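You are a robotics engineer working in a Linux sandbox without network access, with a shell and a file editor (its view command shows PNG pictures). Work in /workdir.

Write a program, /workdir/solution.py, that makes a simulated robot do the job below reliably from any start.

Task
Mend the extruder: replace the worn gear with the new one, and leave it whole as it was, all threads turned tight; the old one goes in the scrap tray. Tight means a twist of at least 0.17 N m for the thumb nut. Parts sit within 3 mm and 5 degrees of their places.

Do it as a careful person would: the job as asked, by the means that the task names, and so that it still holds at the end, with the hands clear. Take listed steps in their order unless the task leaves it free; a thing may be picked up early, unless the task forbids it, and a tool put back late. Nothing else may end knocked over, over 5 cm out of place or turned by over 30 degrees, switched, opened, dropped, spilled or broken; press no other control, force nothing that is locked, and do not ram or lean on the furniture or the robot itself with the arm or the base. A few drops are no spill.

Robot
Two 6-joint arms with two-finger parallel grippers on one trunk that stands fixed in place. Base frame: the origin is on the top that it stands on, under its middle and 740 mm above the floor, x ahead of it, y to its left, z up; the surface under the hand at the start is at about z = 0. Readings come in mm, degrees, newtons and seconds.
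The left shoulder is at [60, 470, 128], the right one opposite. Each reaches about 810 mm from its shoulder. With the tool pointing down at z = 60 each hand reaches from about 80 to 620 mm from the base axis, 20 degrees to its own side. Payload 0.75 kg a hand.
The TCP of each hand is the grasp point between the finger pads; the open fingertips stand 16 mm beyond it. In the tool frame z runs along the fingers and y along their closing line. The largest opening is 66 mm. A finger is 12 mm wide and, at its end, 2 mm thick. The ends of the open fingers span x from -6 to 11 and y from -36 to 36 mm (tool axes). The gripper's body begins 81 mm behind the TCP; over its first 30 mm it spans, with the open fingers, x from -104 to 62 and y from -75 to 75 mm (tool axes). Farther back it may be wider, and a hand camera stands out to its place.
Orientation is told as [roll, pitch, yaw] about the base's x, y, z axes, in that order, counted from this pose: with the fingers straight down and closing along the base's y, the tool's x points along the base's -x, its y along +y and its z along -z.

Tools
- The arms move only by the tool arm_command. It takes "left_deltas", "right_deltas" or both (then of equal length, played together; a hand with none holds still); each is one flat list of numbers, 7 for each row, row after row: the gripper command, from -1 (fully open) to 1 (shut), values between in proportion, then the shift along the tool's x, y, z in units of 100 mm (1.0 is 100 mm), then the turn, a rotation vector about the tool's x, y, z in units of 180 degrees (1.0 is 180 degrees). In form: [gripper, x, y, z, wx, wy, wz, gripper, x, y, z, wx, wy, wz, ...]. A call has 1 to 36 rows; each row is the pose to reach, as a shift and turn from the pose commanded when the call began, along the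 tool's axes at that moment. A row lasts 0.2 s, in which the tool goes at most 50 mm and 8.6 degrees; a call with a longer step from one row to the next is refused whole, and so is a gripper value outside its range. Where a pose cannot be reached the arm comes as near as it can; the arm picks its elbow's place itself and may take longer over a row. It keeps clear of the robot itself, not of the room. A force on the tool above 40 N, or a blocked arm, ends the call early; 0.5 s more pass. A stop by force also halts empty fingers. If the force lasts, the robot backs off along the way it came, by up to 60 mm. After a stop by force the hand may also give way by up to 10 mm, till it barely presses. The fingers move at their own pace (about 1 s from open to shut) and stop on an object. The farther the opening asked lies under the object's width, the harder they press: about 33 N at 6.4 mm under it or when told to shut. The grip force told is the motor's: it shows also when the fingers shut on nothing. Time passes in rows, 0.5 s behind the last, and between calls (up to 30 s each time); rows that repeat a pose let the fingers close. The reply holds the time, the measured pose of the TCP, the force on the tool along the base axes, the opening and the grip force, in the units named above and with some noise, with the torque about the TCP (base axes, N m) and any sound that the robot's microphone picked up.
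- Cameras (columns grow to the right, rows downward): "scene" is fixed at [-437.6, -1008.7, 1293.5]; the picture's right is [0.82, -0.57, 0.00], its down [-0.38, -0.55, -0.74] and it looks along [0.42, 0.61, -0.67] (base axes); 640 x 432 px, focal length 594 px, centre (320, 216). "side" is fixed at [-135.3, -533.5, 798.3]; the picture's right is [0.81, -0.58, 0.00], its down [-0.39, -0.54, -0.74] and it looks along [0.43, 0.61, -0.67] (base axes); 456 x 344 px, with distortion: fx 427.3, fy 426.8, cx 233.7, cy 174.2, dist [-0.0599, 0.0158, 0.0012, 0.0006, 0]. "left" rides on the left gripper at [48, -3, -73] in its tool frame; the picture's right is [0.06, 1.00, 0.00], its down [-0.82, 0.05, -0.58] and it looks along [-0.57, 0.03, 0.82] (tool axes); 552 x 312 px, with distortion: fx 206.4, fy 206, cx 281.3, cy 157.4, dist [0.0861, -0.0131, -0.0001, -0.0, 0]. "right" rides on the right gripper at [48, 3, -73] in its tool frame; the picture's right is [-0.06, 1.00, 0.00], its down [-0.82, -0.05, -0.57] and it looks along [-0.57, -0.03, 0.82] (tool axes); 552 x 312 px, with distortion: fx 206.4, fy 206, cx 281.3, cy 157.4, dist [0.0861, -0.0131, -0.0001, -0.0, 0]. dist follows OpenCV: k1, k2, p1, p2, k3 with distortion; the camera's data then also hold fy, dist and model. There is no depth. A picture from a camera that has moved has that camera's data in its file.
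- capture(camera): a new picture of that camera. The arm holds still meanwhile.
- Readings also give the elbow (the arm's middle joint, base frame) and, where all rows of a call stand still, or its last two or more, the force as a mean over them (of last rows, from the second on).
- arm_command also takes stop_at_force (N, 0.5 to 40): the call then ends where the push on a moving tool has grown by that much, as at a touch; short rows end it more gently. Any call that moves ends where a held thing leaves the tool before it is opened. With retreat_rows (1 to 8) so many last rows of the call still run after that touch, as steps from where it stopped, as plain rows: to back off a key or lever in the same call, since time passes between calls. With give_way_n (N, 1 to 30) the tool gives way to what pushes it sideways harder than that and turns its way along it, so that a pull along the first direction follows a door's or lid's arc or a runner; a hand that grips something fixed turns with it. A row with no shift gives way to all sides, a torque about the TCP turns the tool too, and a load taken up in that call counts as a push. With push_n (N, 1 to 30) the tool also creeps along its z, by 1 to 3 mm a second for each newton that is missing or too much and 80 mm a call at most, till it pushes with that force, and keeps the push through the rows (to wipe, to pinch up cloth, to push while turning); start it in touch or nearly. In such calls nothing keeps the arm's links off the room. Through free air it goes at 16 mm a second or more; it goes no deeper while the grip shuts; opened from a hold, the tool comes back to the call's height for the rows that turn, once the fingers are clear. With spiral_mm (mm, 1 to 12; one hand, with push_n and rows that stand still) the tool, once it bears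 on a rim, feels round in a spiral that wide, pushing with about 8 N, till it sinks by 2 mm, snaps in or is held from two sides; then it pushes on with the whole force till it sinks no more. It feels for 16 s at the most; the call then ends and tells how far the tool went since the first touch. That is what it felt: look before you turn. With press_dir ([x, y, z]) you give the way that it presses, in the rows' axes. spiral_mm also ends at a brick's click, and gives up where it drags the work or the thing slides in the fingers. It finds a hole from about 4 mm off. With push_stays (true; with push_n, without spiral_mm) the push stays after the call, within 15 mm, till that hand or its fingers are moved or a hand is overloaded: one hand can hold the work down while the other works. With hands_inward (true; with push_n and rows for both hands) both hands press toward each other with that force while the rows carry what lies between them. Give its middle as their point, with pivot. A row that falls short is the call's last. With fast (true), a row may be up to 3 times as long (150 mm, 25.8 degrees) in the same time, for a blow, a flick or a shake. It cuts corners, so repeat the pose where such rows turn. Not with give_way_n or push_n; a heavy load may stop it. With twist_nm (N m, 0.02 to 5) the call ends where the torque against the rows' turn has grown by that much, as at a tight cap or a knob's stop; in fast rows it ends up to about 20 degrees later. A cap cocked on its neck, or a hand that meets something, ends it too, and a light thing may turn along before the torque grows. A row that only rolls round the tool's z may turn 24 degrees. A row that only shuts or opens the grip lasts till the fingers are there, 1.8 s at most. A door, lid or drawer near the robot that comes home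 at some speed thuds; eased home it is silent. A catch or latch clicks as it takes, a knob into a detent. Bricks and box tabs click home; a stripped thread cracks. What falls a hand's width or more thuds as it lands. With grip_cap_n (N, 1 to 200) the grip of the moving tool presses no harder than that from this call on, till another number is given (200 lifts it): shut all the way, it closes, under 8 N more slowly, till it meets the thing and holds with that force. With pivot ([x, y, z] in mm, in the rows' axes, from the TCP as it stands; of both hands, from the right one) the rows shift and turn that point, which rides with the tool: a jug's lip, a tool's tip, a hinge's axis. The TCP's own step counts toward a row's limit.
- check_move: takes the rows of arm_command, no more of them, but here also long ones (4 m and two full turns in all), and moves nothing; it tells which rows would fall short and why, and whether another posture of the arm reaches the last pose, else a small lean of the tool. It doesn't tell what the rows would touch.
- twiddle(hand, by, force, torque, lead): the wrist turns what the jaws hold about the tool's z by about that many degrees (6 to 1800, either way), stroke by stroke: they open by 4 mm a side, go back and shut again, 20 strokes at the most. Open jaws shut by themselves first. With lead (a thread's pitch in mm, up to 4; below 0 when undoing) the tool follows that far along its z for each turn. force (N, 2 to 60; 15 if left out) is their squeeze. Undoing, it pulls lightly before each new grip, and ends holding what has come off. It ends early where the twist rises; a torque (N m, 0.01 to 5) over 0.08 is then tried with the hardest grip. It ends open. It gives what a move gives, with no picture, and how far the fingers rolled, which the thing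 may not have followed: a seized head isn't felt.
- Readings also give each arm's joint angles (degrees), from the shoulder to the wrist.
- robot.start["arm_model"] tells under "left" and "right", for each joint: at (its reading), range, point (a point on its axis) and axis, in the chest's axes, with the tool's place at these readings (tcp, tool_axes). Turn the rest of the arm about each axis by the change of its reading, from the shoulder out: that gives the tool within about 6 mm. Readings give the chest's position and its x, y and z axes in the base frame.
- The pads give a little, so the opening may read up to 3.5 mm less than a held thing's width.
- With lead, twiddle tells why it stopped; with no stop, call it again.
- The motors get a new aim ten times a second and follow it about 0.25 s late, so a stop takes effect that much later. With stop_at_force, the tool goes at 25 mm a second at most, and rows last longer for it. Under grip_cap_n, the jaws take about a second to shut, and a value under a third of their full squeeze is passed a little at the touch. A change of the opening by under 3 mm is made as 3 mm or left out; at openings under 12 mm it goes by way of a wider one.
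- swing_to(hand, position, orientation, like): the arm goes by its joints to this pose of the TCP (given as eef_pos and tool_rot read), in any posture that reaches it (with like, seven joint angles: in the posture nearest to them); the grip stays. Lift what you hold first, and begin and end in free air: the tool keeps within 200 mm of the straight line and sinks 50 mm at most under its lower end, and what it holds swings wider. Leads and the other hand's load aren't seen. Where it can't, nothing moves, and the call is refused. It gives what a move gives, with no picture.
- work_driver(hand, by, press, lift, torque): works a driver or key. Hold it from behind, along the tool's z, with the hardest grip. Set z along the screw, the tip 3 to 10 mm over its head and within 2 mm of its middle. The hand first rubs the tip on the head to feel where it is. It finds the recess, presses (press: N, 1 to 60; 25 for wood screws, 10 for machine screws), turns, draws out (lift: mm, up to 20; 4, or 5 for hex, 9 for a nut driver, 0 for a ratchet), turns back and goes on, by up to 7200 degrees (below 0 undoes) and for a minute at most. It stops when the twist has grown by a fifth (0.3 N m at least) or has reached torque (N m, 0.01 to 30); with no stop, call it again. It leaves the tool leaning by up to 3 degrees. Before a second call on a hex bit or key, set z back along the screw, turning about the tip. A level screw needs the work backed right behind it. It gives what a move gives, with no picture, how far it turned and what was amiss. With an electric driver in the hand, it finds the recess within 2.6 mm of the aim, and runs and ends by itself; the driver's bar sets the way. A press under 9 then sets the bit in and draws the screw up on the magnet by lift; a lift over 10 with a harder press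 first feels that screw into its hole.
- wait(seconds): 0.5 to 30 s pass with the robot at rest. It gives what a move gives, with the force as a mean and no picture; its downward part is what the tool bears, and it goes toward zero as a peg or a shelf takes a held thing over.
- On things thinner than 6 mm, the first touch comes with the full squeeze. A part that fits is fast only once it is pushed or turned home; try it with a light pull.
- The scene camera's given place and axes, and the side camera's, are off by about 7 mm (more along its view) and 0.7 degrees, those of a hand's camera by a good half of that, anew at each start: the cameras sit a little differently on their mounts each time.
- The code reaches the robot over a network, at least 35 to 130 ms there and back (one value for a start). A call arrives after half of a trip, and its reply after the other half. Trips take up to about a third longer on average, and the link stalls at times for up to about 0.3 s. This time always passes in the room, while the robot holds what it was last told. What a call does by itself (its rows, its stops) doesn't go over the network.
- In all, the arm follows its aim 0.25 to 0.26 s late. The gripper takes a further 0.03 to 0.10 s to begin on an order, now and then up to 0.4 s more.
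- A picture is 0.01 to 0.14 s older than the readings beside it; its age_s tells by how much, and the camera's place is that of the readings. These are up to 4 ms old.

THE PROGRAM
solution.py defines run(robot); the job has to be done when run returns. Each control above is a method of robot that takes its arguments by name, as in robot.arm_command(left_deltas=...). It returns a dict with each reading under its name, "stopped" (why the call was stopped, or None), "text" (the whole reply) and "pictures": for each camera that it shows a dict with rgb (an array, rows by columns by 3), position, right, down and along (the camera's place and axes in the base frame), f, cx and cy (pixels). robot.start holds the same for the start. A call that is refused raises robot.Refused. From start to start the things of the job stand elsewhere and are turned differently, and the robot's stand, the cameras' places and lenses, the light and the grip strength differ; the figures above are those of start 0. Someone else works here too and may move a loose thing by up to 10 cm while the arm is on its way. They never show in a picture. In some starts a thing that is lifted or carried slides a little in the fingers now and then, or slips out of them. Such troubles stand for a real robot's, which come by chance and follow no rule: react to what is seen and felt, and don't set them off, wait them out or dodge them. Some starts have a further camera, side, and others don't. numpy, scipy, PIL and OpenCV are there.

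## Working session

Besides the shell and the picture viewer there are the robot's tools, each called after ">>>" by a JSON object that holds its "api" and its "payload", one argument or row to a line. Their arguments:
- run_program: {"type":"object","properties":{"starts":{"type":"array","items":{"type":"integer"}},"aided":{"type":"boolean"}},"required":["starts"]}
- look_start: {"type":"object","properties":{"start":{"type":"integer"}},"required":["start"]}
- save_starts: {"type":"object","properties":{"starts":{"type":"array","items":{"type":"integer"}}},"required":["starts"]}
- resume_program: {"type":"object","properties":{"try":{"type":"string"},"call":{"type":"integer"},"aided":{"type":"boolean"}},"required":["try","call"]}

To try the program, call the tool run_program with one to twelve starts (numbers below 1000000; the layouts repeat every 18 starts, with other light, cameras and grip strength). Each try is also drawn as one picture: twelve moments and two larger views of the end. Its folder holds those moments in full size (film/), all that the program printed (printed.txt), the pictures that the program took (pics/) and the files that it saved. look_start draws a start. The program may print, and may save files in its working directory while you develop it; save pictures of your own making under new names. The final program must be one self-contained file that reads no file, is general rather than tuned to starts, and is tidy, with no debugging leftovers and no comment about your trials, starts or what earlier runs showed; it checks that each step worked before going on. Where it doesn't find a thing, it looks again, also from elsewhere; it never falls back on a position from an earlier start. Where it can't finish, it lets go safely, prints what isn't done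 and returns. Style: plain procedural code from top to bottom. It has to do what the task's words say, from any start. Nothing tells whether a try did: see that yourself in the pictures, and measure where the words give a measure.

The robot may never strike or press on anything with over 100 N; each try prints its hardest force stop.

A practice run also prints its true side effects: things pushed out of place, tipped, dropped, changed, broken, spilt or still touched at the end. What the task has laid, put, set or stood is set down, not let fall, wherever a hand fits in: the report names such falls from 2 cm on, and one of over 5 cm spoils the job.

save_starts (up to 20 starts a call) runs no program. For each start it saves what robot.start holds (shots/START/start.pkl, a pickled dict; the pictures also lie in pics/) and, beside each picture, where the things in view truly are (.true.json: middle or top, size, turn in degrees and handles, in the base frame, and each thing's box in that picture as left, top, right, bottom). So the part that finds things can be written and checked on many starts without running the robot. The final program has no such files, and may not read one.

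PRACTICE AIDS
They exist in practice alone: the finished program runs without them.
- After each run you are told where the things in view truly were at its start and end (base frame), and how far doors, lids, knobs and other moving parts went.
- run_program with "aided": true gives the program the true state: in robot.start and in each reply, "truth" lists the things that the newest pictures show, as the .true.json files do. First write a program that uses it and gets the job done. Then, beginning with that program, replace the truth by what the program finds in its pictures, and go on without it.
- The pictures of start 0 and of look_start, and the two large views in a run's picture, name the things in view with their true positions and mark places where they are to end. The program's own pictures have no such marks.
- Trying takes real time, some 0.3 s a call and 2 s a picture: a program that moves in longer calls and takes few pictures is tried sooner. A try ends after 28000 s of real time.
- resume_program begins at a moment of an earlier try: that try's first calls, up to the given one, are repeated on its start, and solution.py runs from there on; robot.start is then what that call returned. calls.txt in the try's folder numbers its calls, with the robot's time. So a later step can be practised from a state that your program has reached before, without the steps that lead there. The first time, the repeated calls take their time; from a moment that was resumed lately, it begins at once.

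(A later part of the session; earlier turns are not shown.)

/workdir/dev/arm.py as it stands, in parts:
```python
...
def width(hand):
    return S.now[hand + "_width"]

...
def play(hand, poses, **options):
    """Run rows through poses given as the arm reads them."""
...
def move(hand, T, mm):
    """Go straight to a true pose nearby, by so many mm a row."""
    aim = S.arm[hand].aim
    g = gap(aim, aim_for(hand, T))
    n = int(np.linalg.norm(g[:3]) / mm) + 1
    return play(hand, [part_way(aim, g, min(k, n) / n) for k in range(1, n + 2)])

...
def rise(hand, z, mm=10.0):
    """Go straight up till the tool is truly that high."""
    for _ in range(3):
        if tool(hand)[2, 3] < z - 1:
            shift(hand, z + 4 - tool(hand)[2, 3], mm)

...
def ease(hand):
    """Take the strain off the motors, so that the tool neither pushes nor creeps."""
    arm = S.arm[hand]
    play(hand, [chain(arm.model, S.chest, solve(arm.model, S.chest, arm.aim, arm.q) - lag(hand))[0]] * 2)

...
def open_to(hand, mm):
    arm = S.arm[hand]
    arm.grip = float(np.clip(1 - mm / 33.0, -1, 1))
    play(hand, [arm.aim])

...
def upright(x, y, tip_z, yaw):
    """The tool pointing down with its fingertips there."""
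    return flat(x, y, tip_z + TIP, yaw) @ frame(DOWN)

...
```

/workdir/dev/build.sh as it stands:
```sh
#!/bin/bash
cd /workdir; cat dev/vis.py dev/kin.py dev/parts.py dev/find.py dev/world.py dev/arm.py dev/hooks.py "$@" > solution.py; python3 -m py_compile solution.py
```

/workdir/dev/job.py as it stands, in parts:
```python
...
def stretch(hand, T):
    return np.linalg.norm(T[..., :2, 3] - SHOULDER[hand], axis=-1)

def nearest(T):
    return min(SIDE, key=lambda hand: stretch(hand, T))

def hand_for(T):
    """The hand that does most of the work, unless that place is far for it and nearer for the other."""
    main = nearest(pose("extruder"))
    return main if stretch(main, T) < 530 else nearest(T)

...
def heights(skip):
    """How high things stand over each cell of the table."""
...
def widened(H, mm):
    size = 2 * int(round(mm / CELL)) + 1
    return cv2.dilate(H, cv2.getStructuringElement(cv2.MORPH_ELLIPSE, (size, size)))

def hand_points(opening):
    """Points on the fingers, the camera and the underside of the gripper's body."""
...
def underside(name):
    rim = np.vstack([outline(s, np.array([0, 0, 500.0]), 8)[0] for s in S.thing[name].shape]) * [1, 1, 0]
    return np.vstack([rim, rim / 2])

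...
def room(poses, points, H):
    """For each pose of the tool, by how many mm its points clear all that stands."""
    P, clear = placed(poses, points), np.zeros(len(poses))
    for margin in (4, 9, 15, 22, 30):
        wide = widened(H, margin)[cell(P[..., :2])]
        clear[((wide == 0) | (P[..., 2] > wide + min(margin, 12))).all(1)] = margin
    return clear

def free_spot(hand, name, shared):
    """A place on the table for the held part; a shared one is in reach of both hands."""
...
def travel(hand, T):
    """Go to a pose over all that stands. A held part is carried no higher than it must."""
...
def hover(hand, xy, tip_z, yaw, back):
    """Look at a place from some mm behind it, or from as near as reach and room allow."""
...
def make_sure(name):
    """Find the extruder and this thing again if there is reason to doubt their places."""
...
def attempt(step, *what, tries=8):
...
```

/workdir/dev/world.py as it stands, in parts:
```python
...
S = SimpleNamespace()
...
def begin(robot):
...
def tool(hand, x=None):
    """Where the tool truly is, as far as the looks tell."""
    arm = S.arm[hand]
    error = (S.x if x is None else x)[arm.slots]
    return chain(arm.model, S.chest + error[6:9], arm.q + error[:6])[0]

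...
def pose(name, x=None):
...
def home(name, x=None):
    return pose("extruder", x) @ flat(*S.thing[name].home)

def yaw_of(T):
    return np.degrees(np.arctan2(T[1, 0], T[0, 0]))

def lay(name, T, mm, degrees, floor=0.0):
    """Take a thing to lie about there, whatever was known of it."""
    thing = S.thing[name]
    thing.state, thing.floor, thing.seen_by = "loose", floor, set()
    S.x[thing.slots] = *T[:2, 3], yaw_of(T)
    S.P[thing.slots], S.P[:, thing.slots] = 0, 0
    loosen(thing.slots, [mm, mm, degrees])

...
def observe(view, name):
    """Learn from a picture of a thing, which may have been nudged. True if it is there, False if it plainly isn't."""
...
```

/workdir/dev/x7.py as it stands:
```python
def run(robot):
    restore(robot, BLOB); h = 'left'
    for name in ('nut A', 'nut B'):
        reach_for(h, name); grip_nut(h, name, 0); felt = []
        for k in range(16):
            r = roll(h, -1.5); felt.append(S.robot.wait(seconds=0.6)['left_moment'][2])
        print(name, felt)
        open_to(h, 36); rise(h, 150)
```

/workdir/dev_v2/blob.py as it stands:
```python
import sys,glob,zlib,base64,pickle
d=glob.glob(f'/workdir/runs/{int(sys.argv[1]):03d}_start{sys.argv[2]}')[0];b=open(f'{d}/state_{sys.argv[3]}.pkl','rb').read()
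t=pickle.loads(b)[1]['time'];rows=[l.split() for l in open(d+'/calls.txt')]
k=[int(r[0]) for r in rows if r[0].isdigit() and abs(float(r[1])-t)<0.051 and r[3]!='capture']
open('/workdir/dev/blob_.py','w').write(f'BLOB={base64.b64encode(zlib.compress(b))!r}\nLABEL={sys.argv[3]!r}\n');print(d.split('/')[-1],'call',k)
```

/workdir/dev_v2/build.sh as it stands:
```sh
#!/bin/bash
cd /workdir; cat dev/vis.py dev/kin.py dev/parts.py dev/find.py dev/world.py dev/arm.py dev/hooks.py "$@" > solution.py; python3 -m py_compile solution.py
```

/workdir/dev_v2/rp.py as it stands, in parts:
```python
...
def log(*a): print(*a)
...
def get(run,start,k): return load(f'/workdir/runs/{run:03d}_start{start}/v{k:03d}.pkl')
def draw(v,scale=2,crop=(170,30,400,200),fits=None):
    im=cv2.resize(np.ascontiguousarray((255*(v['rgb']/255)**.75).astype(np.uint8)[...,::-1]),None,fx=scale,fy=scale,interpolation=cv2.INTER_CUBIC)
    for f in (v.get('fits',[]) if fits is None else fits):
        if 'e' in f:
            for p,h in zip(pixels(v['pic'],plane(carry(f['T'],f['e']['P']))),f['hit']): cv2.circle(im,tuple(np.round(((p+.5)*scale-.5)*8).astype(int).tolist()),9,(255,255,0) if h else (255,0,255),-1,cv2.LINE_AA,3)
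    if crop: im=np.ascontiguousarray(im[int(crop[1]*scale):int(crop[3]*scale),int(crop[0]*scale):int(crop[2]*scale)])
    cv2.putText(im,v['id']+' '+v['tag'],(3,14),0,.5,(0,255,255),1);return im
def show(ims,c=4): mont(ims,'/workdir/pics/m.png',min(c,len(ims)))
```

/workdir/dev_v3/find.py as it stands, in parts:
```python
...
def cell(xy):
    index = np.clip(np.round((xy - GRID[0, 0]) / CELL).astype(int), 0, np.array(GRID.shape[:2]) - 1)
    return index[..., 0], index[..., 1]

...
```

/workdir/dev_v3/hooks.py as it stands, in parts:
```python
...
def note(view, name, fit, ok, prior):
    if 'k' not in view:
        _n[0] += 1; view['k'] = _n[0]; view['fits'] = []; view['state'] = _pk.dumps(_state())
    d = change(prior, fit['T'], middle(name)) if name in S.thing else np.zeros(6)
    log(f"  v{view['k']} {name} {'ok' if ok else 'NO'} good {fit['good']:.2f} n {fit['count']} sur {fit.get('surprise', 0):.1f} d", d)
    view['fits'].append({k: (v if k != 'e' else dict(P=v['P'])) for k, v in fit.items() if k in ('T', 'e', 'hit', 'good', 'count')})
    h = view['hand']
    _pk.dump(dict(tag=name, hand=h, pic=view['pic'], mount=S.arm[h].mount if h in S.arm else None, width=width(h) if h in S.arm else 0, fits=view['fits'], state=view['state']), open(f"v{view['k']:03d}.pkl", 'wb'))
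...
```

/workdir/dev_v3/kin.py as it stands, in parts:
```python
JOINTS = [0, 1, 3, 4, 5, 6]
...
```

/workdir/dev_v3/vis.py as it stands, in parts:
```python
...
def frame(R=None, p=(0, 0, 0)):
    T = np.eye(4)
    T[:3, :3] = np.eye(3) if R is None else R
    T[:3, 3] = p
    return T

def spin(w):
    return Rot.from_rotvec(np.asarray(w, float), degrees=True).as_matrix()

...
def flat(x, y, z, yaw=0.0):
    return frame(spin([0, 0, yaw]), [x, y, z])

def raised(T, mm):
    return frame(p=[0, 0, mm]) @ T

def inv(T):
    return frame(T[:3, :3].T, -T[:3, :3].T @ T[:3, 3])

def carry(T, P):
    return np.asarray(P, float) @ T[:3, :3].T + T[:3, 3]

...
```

>>> {"api": "resume_program", "payload": {
  "try": "022_start27",
  "call": 802
}}

```text
start 27: the program ran to its end; ended at 1277 s after 107 calls; force stops 0; side effects: none; picture: runs/023_start27/film.png
truly, at the start (base frame, mm): extruder middle [248.0, 138.0, 50.0], turned -85.0 degrees; new gear middle [317.0, 374.0, 15.0], turned -80.0 degrees; idler lever middle [239.0, 104.0, 73.0], turned -85.0 degrees; extruder cover middle [248.0, 149.0, 83.0], turned -85.0 degrees; thumb nut middle [243.0, 204.0, 93.0], turned -85.0 degrees; thumb nut middle [268.0, 98.0, 92.0], turned -85.0 degrees; feed knob middle [246.0, 163.0, 99.0], turned -85.0 degrees; worn gear middle [249.0, 132.0, 68.0], turned -85.0 degrees; extruder tray top [262.0, -212.0, 4.0], turned -106.0 degrees; extruder spares tray middle [317.0, 374.0, 8.0], turned -80.0 degrees; extruder leaflet middle [588.0, 142.0, 133.0], turned -98.0 degrees; scrap tray middle [262.0, -212.0, 8.0], turned -106.0 degrees; spool stand leaflet middle [575.0, -865.0, 173.0], turned -90.0 degrees
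truly, at the end (base frame, mm): extruder middle [248.0, 140.0, 50.0], turned -86.0 degrees; new gear middle [249.0, 133.0, 68.0], turned -146.0 degrees; idler lever middle [240.0, 105.0, 73.0], turned -86.0 degrees; extruder cover middle [248.0, 151.0, 83.0], turned -86.0 degrees; thumb nut middle [243.0, 206.0, 92.0], turned -53.0 degrees; thumb nut middle [268.0, 99.0, 92.0], turned 90.0 degrees; feed knob middle [369.0, 204.0, 9.0], turned -134.0 degrees; worn gear middle [259.0, -211.0, 15.0], turned 164.0 degrees; extruder tray top [262.0, -212.0, 4.0], turned -106.0 degrees; scrap tray middle [262.0, -212.0, 8.0], turned -106.0 degrees; extruder spares tray middle [317.0, 374.0, 8.0], turned -80.0 degrees; extruder leaflet middle [588.0, 142.0, 133.0], turned -98.0 degrees
nut A [-0.19, -0.24, -0.26, -0.24, -0.21, -0.2, -0.2, -0.17, -0.14, -0.11, -0.09, -0.15, -0.13, -0.1, -0.08, -0.11]
nut B [-0.15, -0.28, -0.22, -0.22, -0.16, -0.22, -0.21, -0.11, -0.18, -0.13, -0.15, -0.09, -0.12, -0.08, -0.06, -0.11]
```

```bash
cd /workdir && python3 dev/blob.py 22 27 take_off_knob; dev/build.sh dev/blob_.py dev/job.py dev/x7.py
```

```text
022_start27 call [42]
```

>>> {"api": "resume_program", "payload": {
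  "try": "022_start27",
  "call": 42
}}

```text
start 27: the program ran to its end; ended at 193 s after 110 calls; force stops 0; side effects: none; picture: runs/024_start27/film.png
truly, at the start (base frame, mm): extruder middle [248.0, 138.0, 50.0], turned -85.0 degrees; new gear middle [317.0, 374.0, 15.0], turned -80.0 degrees; idler lever middle [239.0, 104.0, 73.0], turned -85.0 degrees; extruder cover middle [248.0, 149.0, 83.0], turned -85.0 degrees; thumb nut middle [243.0, 204.0, 93.0], turned -85.0 degrees; thumb nut middle [268.0, 98.0, 92.0], turned -85.0 degrees; feed knob middle [246.0, 163.0, 99.0], turned -85.0 degrees; worn gear middle [249.0, 132.0, 68.0], turned -85.0 degrees; extruder tray top [262.0, -212.0, 4.0], turned -106.0 degrees; extruder spares tray middle [317.0, 374.0, 8.0], turned -80.0 degrees; extruder leaflet middle [588.0, 142.0, 133.0], turned -98.0 degrees; scrap tray middle [262.0, -212.0, 8.0], turned -106.0 degrees; spool stand leaflet middle [575.0, -865.0, 173.0], turned -90.0 degrees
truly, at the end (base frame, mm): extruder middle [248.0, 139.0, 50.0], turned -85.0 degrees; new gear middle [317.0, 374.0, 15.0], turned -80.0 degrees; idler lever middle [239.0, 105.0, 73.0], turned -85.0 degrees; extruder cover middle [247.0, 150.0, 83.0], turned -85.0 degrees; thumb nut middle [243.0, 205.0, 93.0], turned -62.0 degrees; thumb nut middle [268.0, 98.0, 92.0], turned -62.0 degrees; feed knob middle [369.0, 204.0, 9.0], turned -134.0 degrees; worn gear middle [249.0, 132.0, 68.0], turned -85.0 degrees; extruder tray top [262.0, -212.0, 4.0], turned -106.0 degrees; scrap tray middle [262.0, -212.0, 8.0], turned -106.0 degrees; extruder spares tray middle [317.0, 374.0, 8.0], turned -80.0 degrees; extruder leaflet middle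 [588.0, 142.0, 133.0], turned -98.0 degrees
nut A [-0.07, -0.08, -0.07, -0.04, -0.09, -0.04, -0.08, -0.11, -0.06, -0.08, -0.05, -0.05, -0.06, -0.09, -0.08, -0.07]
nut B [-0.06, -0.07, -0.04, -0.08, -0.05, -0.05, -0.08, -0.05, -0.02, -0.05, -0.07, -0.05, -0.07, -0.07, -0.02, -0.06]
```

```bash
cd /workdir && grep -h -o "heard: [^']*" runs/02[0-2]_start*/log.txt | sort | uniq -c; cd dev && python3 - <<'E'
from rp import *
v=get(21,17,130); m=S.arm['left'].model; print([m['range'][j] for j in JOINTS], S.arm['left'].q)
import re
L=open('/workdir/runs/021_start17/log.txt').read(); L=L[L.index('nut B slipped'):]
print(sorted({int(k) for k in re.findall(r' v(\d+) ',L)}))
ims=[draw(v,7,(255,55,305,110),[])]
v=get(21,7,97); 
L=open('/workdir/runs/021_start7/log.txt').read()
for nm in ('knob','worn gear','lever'):
    k=int(re.findall(r'v(\d+) '+nm,L)[2]); v=get(21,7,k); ims.append(draw(v,2.5,(210,20,350,174),[]))
show(ims,4)
E
```

```text
     26 heard: pop
     22 heard: snap
[[-175.0, 175.0], [-104.0, 70.0], [2.0, 178.0], [-175.0, 175.0], [-105.0, 126.0], [-175.0, 175.0]] [ 64.82   3.85 110.88  -0.75  63.75   3.11]
[129, 130, 131, 132, 133, 134, 135, 136, 137, 138, 139, 140, 141, 142, 143, 144, 145, 146, 147, 148, 149, 150, 151, 152, 153, 154, 155, 156, 157, 158, 159, 160, 161, 162, 163, 164, 165, 166, 167, 168, 169, 170, 171, 172, 173, 174, 175, 176]
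```

View /workdir/pics/m.png

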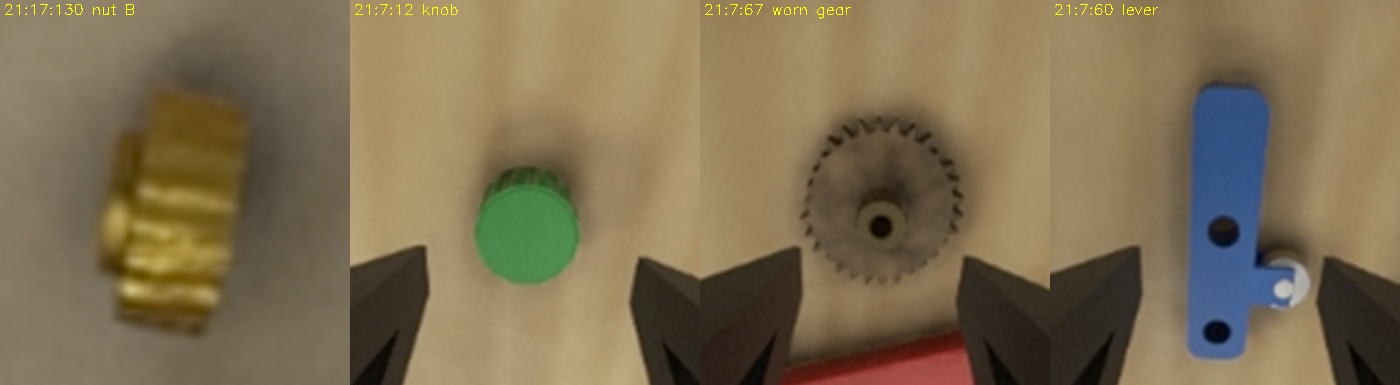

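```bash
cd /workdir && cat > dev/x8.py <<'E'
def run(robot):
    begin(robot); attempt(survey)
    rng = np.random.default_rng(int(abs(S.now['left_eef_pos'][0] * 1000 + pose('extruder')[0, 3] * 77)) % 99991)
    names = {'knob': 'feed knob', 'nut A': 'thumb nut', 'nut B': 'thumb nut', 'cover': 'extruder cover', 'lever': 'idler lever', 'worn gear': 'worn gear', 'new gear': 'new gear'}
    gone = []
    for name in names:
        try:
            make_sure(name); hand = hand_for(pose(name)); part = S.thing[name]
            (unscrew if 'nut' in name else take)(hand, name)
            goal = home(name) if name == 'new gear' else free_spot(hand, name, False); t = rng.uniform(.3, .9)
            A = pose(name); T = flat(*(A[:2, 3] + t * (goal[:2, 3] - A[:2, 3])), 0, yaw_of(A))
            travel(hand, raised(T @ inv(part.hold), 38)) if False else None
            pts = np.vstack([hand_points(width(hand)), carry(part.hold, underside(name))]); G = T @ inv(part.hold)
            P = carry(G, pts); up = (np.clip(widened(heights([name]), 16)[cell(P[:, :2])], 18, 220) + 20 - P[:, 2]).max()
            travel(hand, raised(G, up)); tilt = rng.choice([0, 0, 45])
            if tilt: rise(hand, 150); move(hand, tool(hand) @ frame(spin([0, tilt * rng.choice([-1, 1]), 0])), 10)
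            at = pose(name)[:3, 3]; lay(name, pose(name), 30, 30); part.state = 'lost'
            play(hand, [S.arm[hand].aim]); S.arm[hand].grip = 1 - (part.width + 5) / 33
            play(hand, [S.arm[hand].aim @ flat(0, 0, -1), S.arm[hand].aim @ flat(0, 0, -2)]); open_to(hand, 66); robot.wait(seconds=2)
            v = hover(hand, at[:2], 175, 0, 35); tr = robot.capture(camera=hand)['truth'] + robot.capture(camera='scene')['truth']
            c = [u for u in tr if u['name'] == names[name] and 'centre' in u and all(np.linalg.norm(np.array(u['centre']) - g) > 4 for g in gone)]
            if name == 'nut A': c = [u for u in c if np.linalg.norm(np.array(u['centre']) - home('nut B')[:3, 3]) > 20]
            if not c: print(name, 'from', at.round(), tilt, 'GONE'); continue
            u = c[0]; gone.append(np.array(u['centre'])); xy = np.array(u['centre'][:2], float); ks = []
            note(v, name, dict(T=np.eye(4), good=0, count=0), True, np.eye(4)); ks.append(v['k'])
            if stretch(nearest(flat(*xy, 0)), flat(*xy, 0)) < 600:
                hand = hand_for(flat(*xy, 0)); open_to(hand, 66)
                for yaw in (0, 100, -100):
                    for tip in (60, 100, 140):
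                        if room(upright(*(xy - 25 * spin([0, 0, yaw])[:2, 0]), tip, yaw)[None], hand_points(66), heights([]))[0] >= 22: break
                    v = hover(hand, xy, max(tip, u['centre'][2] + 50), yaw, 25); observe(v, 'extruder'); ks.append(v['k'])
            print(name, 'from', at[2].round(), tilt, 'rel', carry(inv(pose('extruder')), u['centre']).round(), 'tilt', u['tilt'])
            _pk.dump(dict(name=name, ks=ks, truth=u, tilt=tilt, at=at), open(f'drop_{name}.pkl', 'wb'))
            lay(name, flat(*xy, 0, u['yaw']), 5, 5, max(u['centre'][2] - 5, 0))
        except Again as e:
            print(name, e); break
E
dev/build.sh dev/job.py dev/x8.py
```

```text
(no output)
```

>>> {"api": "run_program", "payload": {
  "starts": [0,1,2,3,5,6,9,14],
  "aided": true
}}

```text
start 0: the program ran to its end; ended at 724 s after 466 calls; force stops 0; side effects: extruder worn was dropped, not set down; picture: runs/025_start0/film.png
truly, at the start (base frame, mm): extruder middle [242.0, 126.0, 50.0], turned -50.0 degrees; new gear middle [309.0, 370.0, 15.0], turned -112.0 degrees; idler lever middle [254.0, 93.0, 73.0], turned -50.0 degrees; extruder cover middle [235.0, 135.0, 83.0], turned -50.0 degrees; thumb nut middle [200.0, 177.0, 93.0], turned -50.0 degrees; thumb nut middle [281.0, 104.0, 92.0], turned -50.0 degrees; feed knob middle [226.0, 146.0, 99.0], turned -50.0 degrees; worn gear middle [246.0, 121.0, 68.0], turned -50.0 degrees; extruder tray top [404.0, -216.0, 4.0], turned -99.0 degrees; scrap tray middle [404.0, -216.0, 8.0], turned -99.0 degrees; extruder spares tray middle [309.0, 370.0, 8.0], turned -112.0 degrees; extruder leaflet middle [579.0, 141.0, 133.0], turned -95.0 degrees
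truly, at the end (base frame, mm): extruder middle [241.0, 127.0, 50.0], turned -50.0 degrees; new gear middle [296.0, 257.0, 11.0], turned -65.0 degrees; idler lever middle [213.0, 58.0, 13.0], turned -103.0 degrees; extruder cover middle [373.0, 185.0, 3.0], turned -42.0 degrees; thumb nut middle [115.0, 223.0, 7.0], turned 124.0 degrees; thumb nut middle [365.0, 136.0, 7.0], turned 124.0 degrees; feed knob middle [308.0, 184.0, 9.0], turned -46.0 degrees; worn gear middle [62.0, 45.0, 11.0], turned -40.0 degrees; extruder tray top [404.0, -216.0, 4.0], turned -99.0 degrees; extruder spares tray middle [309.0, 370.0, 8.0], turned -112.0 degrees; extruder leaflet middle [579.0, 141.0, 133.0], turned -95.0 degrees; scrap tray middle [404.0, -216.0, 8.0], turned -99.0 degrees
knob from 41.0 0 rel [-3. 90.  9.] tilt 0
nut A from 141.0 0 rel [-155.  -35.    7.] tilt 0
nut B from 40.0 0 rel [ 72. 104.   7.] tilt 0
cover from 41.0 0 rel [ 39. 141.   3.] tilt 0
lever from 94.0 0 rel [  6. -44.  36.] tilt 61
worn gear from 132.0 45 rel [ -50. -188.   11.] tilt 0
new gear from 134.0 45 rel [-65. 127.  11.] tilt 0

start 1: the program ran to its end; ended at 677 s after 450 calls; force stops 0; side effects: none; picture: runs/025_start1/film.png
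truly, at the start (base frame, mm): extruder middle [205.0, 118.0, 50.0], turned -139.0 degrees; new gear middle [329.0, 481.0, 15.0], turned -115.0 degrees; idler lever middle [172.0, 105.0, 73.0], turned -139.0 degrees; extruder cover middle [213.0, 126.0, 83.0], turned -139.0 degrees; thumb nut middle [254.0, 162.0, 93.0], turned -139.0 degrees; thumb nut middle [184.0, 79.0, 92.0], turned -139.0 degrees; feed knob middle [223.0, 135.0, 99.0], turned -139.0 degrees; worn gear middle [199.0, 114.0, 68.0], turned -139.0 degrees; extruder tray top [292.0, -132.0, 4.0], turned -75.0 degrees; scrap tray middle [292.0, -132.0, 8.0], turned -75.0 degrees; extruder leaflet middle [531.0, 39.0, 133.0], turned -93.0 degrees; extruder spares tray middle [329.0, 481.0, 8.0], turned -115.0 degrees
truly, at the end (base frame, mm): extruder middle [204.0, 119.0, 50.0], turned -139.0 degrees; new gear middle [261.0, 299.0, 14.0], turned -118.0 degrees; idler lever middle [282.0, 73.0, 11.0], turned -140.0 degrees; extruder cover middle [245.0, 239.0, 9.0], turned -158.0 degrees; thumb nut middle [379.0, 348.0, 7.0], turned -122.0 degrees; thumb nut middle [425.0, 114.0, 12.0], turned 177.0 degrees; feed knob middle [153.0, 203.0, 9.0], turned -134.0 degrees; worn gear middle [144.0, 199.0, 29.0], turned -140.0 degrees; extruder tray top [292.0, -132.0, 4.0], turned -75.0 degrees; extruder spares tray middle [329.0, 481.0, 8.0], turned -115.0 degrees; scrap tray middle [292.0, -132.0, 8.0], turned -75.0 degrees; extruder leaflet middle [531.0, 39.0, 133.0], turned -93.0 degrees
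knob from 137.0 45 rel [-21. -95.   9.] tilt 0
nut A from 142.0 45 rel [-286.  -57.    7.] tilt 180
nut B from 141.0 45 rel [-167.  151.   12.] tilt 90
cover from 97.0 0 rel [-113.  -61.    9.] tilt 13
lever from 45.0 0 rel [-32.  89.  11.] tilt 8
worn gear from 38.0 0 rel [-11. -97.  29.] tilt 0
new gear from 38.0 0 rel [-164.  -96.   14.] tilt 7

start 2: the program ran to its end; ended at 712 s after 476 calls; force stops 0; side effects: extruder worn was dropped, not set down; picture: runs/025_start2/film.png
truly, at the start (base frame, mm): extruder middle [359.0, 84.0, 50.0], turned -85.0 degrees; new gear middle [266.0, 398.0, 15.0], turned -112.0 degrees; idler lever middle [351.0, 50.0, 73.0], turned -85.0 degrees; extruder cover middle [358.0, 95.0, 83.0], turned -85.0 degrees; thumb nut middle [353.0, 150.0, 93.0], turned -85.0 degrees; thumb nut middle [379.0, 44.0, 92.0], turned -85.0 degrees; feed knob middle [357.0, 109.0, 99.0], turned -85.0 degrees; worn gear middle [360.0, 77.0, 68.0], turned -85.0 degrees; extruder tray top [271.0, -186.0, 4.0], turned -55.0 degrees; scrap tray middle [271.0, -186.0, 8.0], turned -55.0 degrees; extruder leaflet middle [610.0, 79.0, 133.0], turned -87.0 degrees; extruder spares tray middle [266.0, 398.0, 8.0], turned -112.0 degrees
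truly, at the end (base frame, mm): extruder middle [359.0, 84.0, 50.0], turned -85.0 degrees; new gear middle [305.0, 183.0, 12.0], turned -54.0 degrees; idler lever middle [215.0, 83.0, 10.0], turned -71.0 degrees; extruder cover middle [262.0, 172.0, 8.0], turned -75.0 degrees; thumb nut middle [368.0, 213.0, 7.0], turned 96.0 degrees; thumb nut middle [241.0, 63.0, 7.0], turned 101.0 degrees; feed knob middle [279.0, 88.0, 14.0], turned -74.0 degrees; worn gear middle [233.0, 164.0, 16.0], turned -100.0 degrees; extruder tray top [271.0, -186.0, 4.0], turned -55.0 degrees; extruder spares tray middle [266.0, 398.0, 8.0], turned -112.0 degrees; scrap tray middle [271.0, -186.0, 8.0], turned -55.0 degrees; extruder leaflet middle [610.0, 79.0, 133.0], turned -87.0 degrees
knob from 77.0 0 rel [-28. -68.  14.] tilt 90
nut A from 44.0 0 rel [-127.   25.    7.] tilt 0
nut B from 31.0 0 rel [  11. -115.    7.] tilt 0
cover from 142.0 45 rel [-93. -79.  16.] tilt 168
lever from 31.0 0 rel [ -11. -139.   10.] tilt 26
worn gear from 130.0 45 rel [ -91. -100.   18.] tilt 12
new gear from 116.0 0 rel [-103.  -41.   12.] tilt 140

start 3: the program ran to its end; ended at 723 s after 455 calls; force stops 0; side effects: extruder worn was dropped, not set down; picture: runs/025_start3/film.png
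truly, at the start (base frame, mm): extruder middle [220.0, 105.0, 50.0], turned -51.0 degrees; new gear middle [390.0, 348.0, 15.0], turned -91.0 degrees; idler lever middle [232.0, 72.0, 73.0], turned -51.0 degrees; extruder cover middle [213.0, 114.0, 83.0], turned -51.0 degrees; thumb nut middle [178.0, 156.0, 93.0], turned -51.0 degrees; thumb nut middle [259.0, 83.0, 92.0], turned -51.0 degrees; feed knob middle [204.0, 125.0, 99.0], turned -51.0 degrees; worn gear middle [225.0, 100.0, 68.0], turned -51.0 degrees; extruder tray top [249.0, -209.0, 4.0], turned -64.0 degrees; extruder spares tray middle [390.0, 348.0, 8.0], turned -91.0 degrees; extruder leaflet middle [510.0, -35.0, 133.0], turned -91.0 degrees; scrap tray middle [249.0, -209.0, 8.0], turned -64.0 degrees
truly, at the end (base frame, mm): extruder middle [220.0, 107.0, 50.0], turned -51.0 degrees; new gear middle [261.0, 159.0, 17.0], turned -94.0 degrees; idler lever middle [306.0, 131.0, 12.0], turned -49.0 degrees; extruder cover middle [109.0, 159.0, 10.0], turned -66.0 degrees; thumb nut middle [220.0, 241.0, 7.0], turned 111.0 degrees; thumb nut middle [325.0, 230.0, 7.0], turned 146.0 degrees; feed knob middle [290.0, 184.0, 9.0], turned -50.0 degrees; worn gear middle [267.0, 197.0, 12.0], turned -51.0 degrees; extruder tray top [249.0, -209.0, 4.0], turned -64.0 degrees; extruder spares tray middle [390.0, 352.0, 8.0], turned -92.0 degrees; scrap tray middle [249.0, -209.0, 8.0], turned -64.0 degrees; extruder leaflet middle [510.0, -35.0, 133.0], turned -91.0 degrees
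knob from 144.0 45 rel [-22.  97.   9.] tilt 0
nut A from 37.0 0 rel [-107.   81.    7.] tilt 0
nut B from 139.0 45 rel [-31. 156.   7.] tilt 0
cover from 116.0 0 rel [-113.  -57.   10.] tilt 9
lever from 42.0 0 rel [33. 78. 12.] tilt 8
worn gear from 79.0 0 rel [-43.  90.  12.] tilt 140
new gear from 68.0 0 rel [-17.  62.  17.] tilt 17

start 5: the program ran to its end; ended at 742 s after 457 calls; force stops 0; side effects: extruder worn was dropped, not set down; picture: runs/025_start5/film.png
truly, at the start (base frame, mm): extruder middle [263.0, 50.0, 50.0], turned -132.0 degrees; new gear middle [278.0, 418.0, 15.0], turned -90.0 degrees; idler lever middle [231.0, 33.0, 73.0], turned -132.0 degrees; extruder cover middle [270.0, 58.0, 83.0], turned -132.0 degrees; thumb nut middle [307.0, 99.0, 93.0], turned -132.0 degrees; thumb nut middle [246.0, 8.0, 92.0], turned -132.0 degrees; feed knob middle [279.0, 68.0, 99.0], turned -132.0 degrees; worn gear middle [258.0, 45.0, 68.0], turned -132.0 degrees; extruder tray top [283.0, -227.0, 4.0], turned -75.0 degrees; scrap tray middle [283.0, -227.0, 8.0], turned -75.0 degrees; extruder leaflet middle [526.0, 47.0, 133.0], turned -87.0 degrees; extruder spares tray middle [278.0, 418.0, 8.0], turned -90.0 degrees
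truly, at the end (base frame, mm): extruder middle [262.0, 50.0, 50.0], turned -132.0 degrees; new gear middle [201.0, 140.0, 23.0], turned -86.0 degrees; idler lever middle [155.0, 135.0, 12.0], turned -122.0 degrees; extruder cover middle [194.0, 138.0, 3.0], turned -144.0 degrees; thumb nut middle [313.0, 212.0, 7.0], turned 36.0 degrees; thumb nut middle [202.0, 192.0, 7.0], turned -131.0 degrees; feed knob middle [224.0, 108.0, 9.0], turned -159.0 degrees; worn gear middle [171.0, 172.0, 17.0], turned -148.0 degrees; extruder tray top [283.0, -227.0, 4.0], turned -75.0 degrees; extruder spares tray middle [278.0, 418.0, 8.0], turned -90.0 degrees; scrap tray middle [283.0, -227.0, 8.0], turned -75.0 degrees; extruder leaflet middle [526.0, 47.0, 133.0], turned -87.0 degrees
knob from 137.0 45 rel [-19. -70.   9.] tilt 180
nut A from 34.0 0 rel [-159.  -69.    7.] tilt 0
nut B from 142.0 45 rel [ -68. -136.    7.] tilt 180
cover from 96.0 0 rel [ -25. -109.   12.] tilt 159
lever from 34.0 0 rel [   3. -123.   19.] tilt 21
worn gear from 131.0 45 rel [ -34. -146.   17.] tilt 15
new gear from 135.0 45 rel [ -29. -103.   23.] tilt 15

start 6: the program ran to its end; ended at 485 s after 303 calls; force stops 0; side effects: none; picture: runs/025_start6/film.png
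truly, at the start (base frame, mm): extruder middle [305.0, 138.0, 50.0], turned -51.0 degrees; new gear middle [293.0, 402.0, 15.0], turned -88.0 degrees; idler lever middle [316.0, 104.0, 73.0], turned -51.0 degrees; extruder cover middle [298.0, 146.0, 83.0], turned -51.0 degrees; thumb nut middle [264.0, 189.0, 93.0], turned -51.0 degrees; thumb nut middle [344.0, 115.0, 92.0], turned -51.0 degrees; feed knob middle [289.0, 157.0, 99.0], turned -51.0 degrees; worn gear middle [309.0, 132.0, 68.0], turned -51.0 degrees; extruder tray top [303.0, -190.0, 4.0], turned -115.0 degrees; extruder leaflet middle [565.0, 147.0, 133.0], turned -94.0 degrees; scrap tray middle [303.0, -190.0, 8.0], turned -115.0 degrees; extruder spares tray middle [293.0, 402.0, 8.0], turned -88.0 degrees
truly, at the end (base frame, mm): extruder middle [305.0, 138.0, 50.0], turned -51.0 degrees; new gear middle [293.0, 402.0, 15.0], turned -88.0 degrees; idler lever middle [316.0, 105.0, 73.0], turned -51.0 degrees; extruder cover middle [298.0, 148.0, 83.0], turned -51.0 degrees; thumb nut middle [182.0, 93.0, 7.0], turned 80.0 degrees; thumb nut middle [362.0, 277.0, 12.0], turned -24.0 degrees; feed knob middle [224.0, 99.0, 9.0], turned -16.0 degrees; worn gear middle [309.0, 133.0, 68.0], turned -51.0 degrees; extruder tray top [303.0, -190.0, 4.0], turned -115.0 degrees; extruder leaflet middle [565.0, 147.0, 133.0], turned -94.0 degrees; extruder spares tray middle [293.0, 402.0, 8.0], turned -88.0 degrees; scrap tray middle [303.0, -190.0, 8.0], turned -115.0 degrees
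knob from 45.0 0 rel [-38. -88.   9.] tilt 0
nut A from 134.0 45 rel [ -44. -130.    7.] tilt 0
nut B from 139.0 45 rel [-73. 125.  12.] tilt 90
cover the cover slipped out of the fingers

start 9: the program ran to its end; ended at 706 s after 455 calls; force stops 0; side effects: extruder worn was dropped, not set down; picture: runs/025_start9/film.png
truly, at the start (base frame, mm): extruder middle [248.0, 138.0, 50.0], turned -85.0 degrees; new gear middle [317.0, 374.0, 15.0], turned -80.0 degrees; idler lever middle [239.0, 104.0, 73.0], turned -85.0 degrees; extruder cover middle [248.0, 149.0, 83.0], turned -85.0 degrees; thumb nut middle [243.0, 204.0, 93.0], turned -85.0 degrees; thumb nut middle [268.0, 98.0, 92.0], turned -85.0 degrees; feed knob middle [246.0, 163.0, 99.0], turned -85.0 degrees; worn gear middle [249.0, 132.0, 68.0], turned -85.0 degrees; extruder tray top [262.0, -211.0, 4.0], turned -106.0 degrees; scrap tray middle [262.0, -211.0, 8.0], turned -106.0 degrees; extruder spares tray middle [317.0, 374.0, 8.0], turned -80.0 degrees; extruder leaflet middle [588.0, 142.0, 133.0], turned -98.0 degrees
truly, at the end (base frame, mm): extruder middle [248.0, 139.0, 50.0], turned -85.0 degrees; new gear middle [289.0, 289.0, 27.0], turned -84.0 degrees; idler lever middle [364.0, 198.0, 6.0], turned -88.0 degrees; extruder cover middle [158.0, 194.0, 3.0], turned -96.0 degrees; thumb nut middle [314.0, 210.0, 7.0], turned 100.0 degrees; thumb nut middle [364.0, 138.0, 7.0], turned 93.0 degrees; feed knob middle [290.0, 170.0, 19.0], turned -86.0 degrees; worn gear middle [313.0, 113.0, 18.0], turned -83.0 degrees; extruder tray top [262.0, -211.0, 4.0], turned -106.0 degrees; extruder spares tray middle [317.0, 374.0, 8.0], turned -80.0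 degrees; scrap tray middle [262.0, -211.0, 8.0], turned -106.0 degrees; extruder leaflet middle [588.0, 142.0, 133.0], turned -98.0 degrees
knob from 107.0 0 rel [-28.  40.  19.] tilt 0
nut A from 77.0 0 rel [-67.  66.   7.] tilt 0
nut B from 39.0 0 rel [ 10. 110.   7.] tilt 0
cover from 147.0 45 rel [-63. -90.   3.] tilt 0
lever from 41.0 0 rel [-50. 115.   6.] tilt 0
worn gear from 124.0 45 rel [31. 57. 18.] tilt 19
new gear from 38.0 0 rel [-146.   47.   27.] tilt 0

start 14: the program ran to its end; ended at 63 s after 36 calls; force stops 0; side effects: none; picture: runs/025_start14/film.png
truly, at the start (base frame, mm): extruder middle [304.0, -51.0, 50.0], turned -78.0 degrees; new gear middle [339.0, 281.0, 15.0], turned -79.0 degrees; idler lever middle [300.0, -86.0, 73.0], turned -78.0 degrees; extruder cover middle [302.0, -40.0, 83.0], turned -78.0 degrees; thumb nut middle [290.0, 14.0, 93.0], turned -78.0 degrees; thumb nut middle [329.0, -88.0, 92.0], turned -78.0 degrees; feed knob middle [299.0, -26.0, 99.0], turned -78.0 degrees; worn gear middle [306.0, -57.0, 68.0], turned -78.0 degrees; extruder tray top [429.0, -296.0, 4.0], turned -57.0 degrees; extruder leaflet middle [553.0, 65.0, 133.0], turned -91.0 degrees; extruder spares tray middle [339.0, 281.0, 8.0], turned -79.0 degrees; scrap tray middle [429.0, -296.0, 8.0], turned -57.0 degrees
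truly, at the end (base frame, mm): extruder middle [304.0, -51.0, 50.0], turned -78.0 degrees; new gear middle [339.0, 281.0, 15.0], turned -79.0 degrees; idler lever middle [300.0, -86.0, 73.0], turned -78.0 degrees; extruder cover middle [302.0, -40.0, 83.0], turned -78.0 degrees; thumb nut middle [290.0, 14.0, 93.0], turned -78.0 degrees; thumb nut middle [329.0, -88.0, 92.0], turned -78.0 degrees; feed knob middle [299.0, -26.0, 99.0], turned -78.0 degrees; worn gear middle [306.0, -57.0, 68.0], turned -78.0 degrees; extruder tray top [429.0, -296.0, 4.0], turned -57.0 degrees; extruder leaflet middle [553.0, 65.0, 133.0], turned -91.0 degrees; extruder spares tray middle [339.0, 281.0, 8.0], turned -79.0 degrees; scrap tray middle [429.0, -296.0, 8.0], turned -57.0 degrees
knob the fingers can't get round the knob
```

```bash
cd /workdir && ls && ls dev && wc -l dev/*.py
```

```text
__pycache__
dev
dev_v2
dev_v3
lay.py
pics
runs
shots
solution.py
start0
S6.pkl
arm.py
avg.py
base.py
blob.py
blob_.py
build.sh
bundle.py
dbg.py
drift.py
e14.pkl
ed.py
find.py
fing.pkl
fing.py
fing2.py
hooks.py
job.py
kin.py
ld.py
lib4.py
mont.py
old
p1.pkl
parts.py
plot.py
rect.py
rp.py
show.py
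summ.sh
t1.py
t10.py
t11.py
t12.py
t13.py
t14.py
t15.py
t16.py
t17.py
t18.py
t19.py
t2.py
t20.py
t21.py
t22.py
t3.py
t4.py
t5.py
t6.py
t7.py
t8.py
t9.py
vis.py
world.py
x1.py
x2.py
x3.py
x4.py
x5.py
x6.py
x7.py
x8.py
   141 dev/arm.py
    17 dev/avg.py
    30 dev/base.py
     5 dev/blob.py
     2 dev/blob_.py
    36 dev/bundle.py
    32 dev/dbg.py
    11 dev/drift.py
     7 dev/ed.py
    62 dev/find.py
    22 dev/fing.py
    70 dev/fing2.py
    32 dev/hooks.py
   556 dev/job.py
    29 dev/kin.py
    12 dev/ld.py
    45 dev/lib4.py
    22 dev/mont.py
    38 dev/parts.py
    15 dev/plot.py
    10 dev/rect.py
    21 dev/rp.py
    11 dev/show.py
    15 dev/t1.py
    15 dev/t10.py
    14 dev/t11.py
     8 dev/t12.py
     9 dev/t13.py
    20 dev/t14.py
    20 dev/t15.py
    20 dev/t16.py
    16 dev/t17.py
     5 dev/t18.py
    20 dev/t19.py
    21 dev/t2.py
    20 dev/t20.py
    19 dev/t21.py
     3 dev/t22.py
    16 dev/t3.py
    16 dev/t4.py
    10 dev/t5.py
     5 dev/t6.py
    25 dev/t7.py
    19 dev/t8.py
    20 dev/t9.py
   315 dev/vis.py
   233 dev/world.py
    28 dev/x1.py
    69 dev/x2.py
    28 dev/x3.py
    65 dev/x4.py
    41 dev/x5.py
     5 dev/x6.py
     8 dev/x7.py
    36 dev/x8.py
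  2390 total
```

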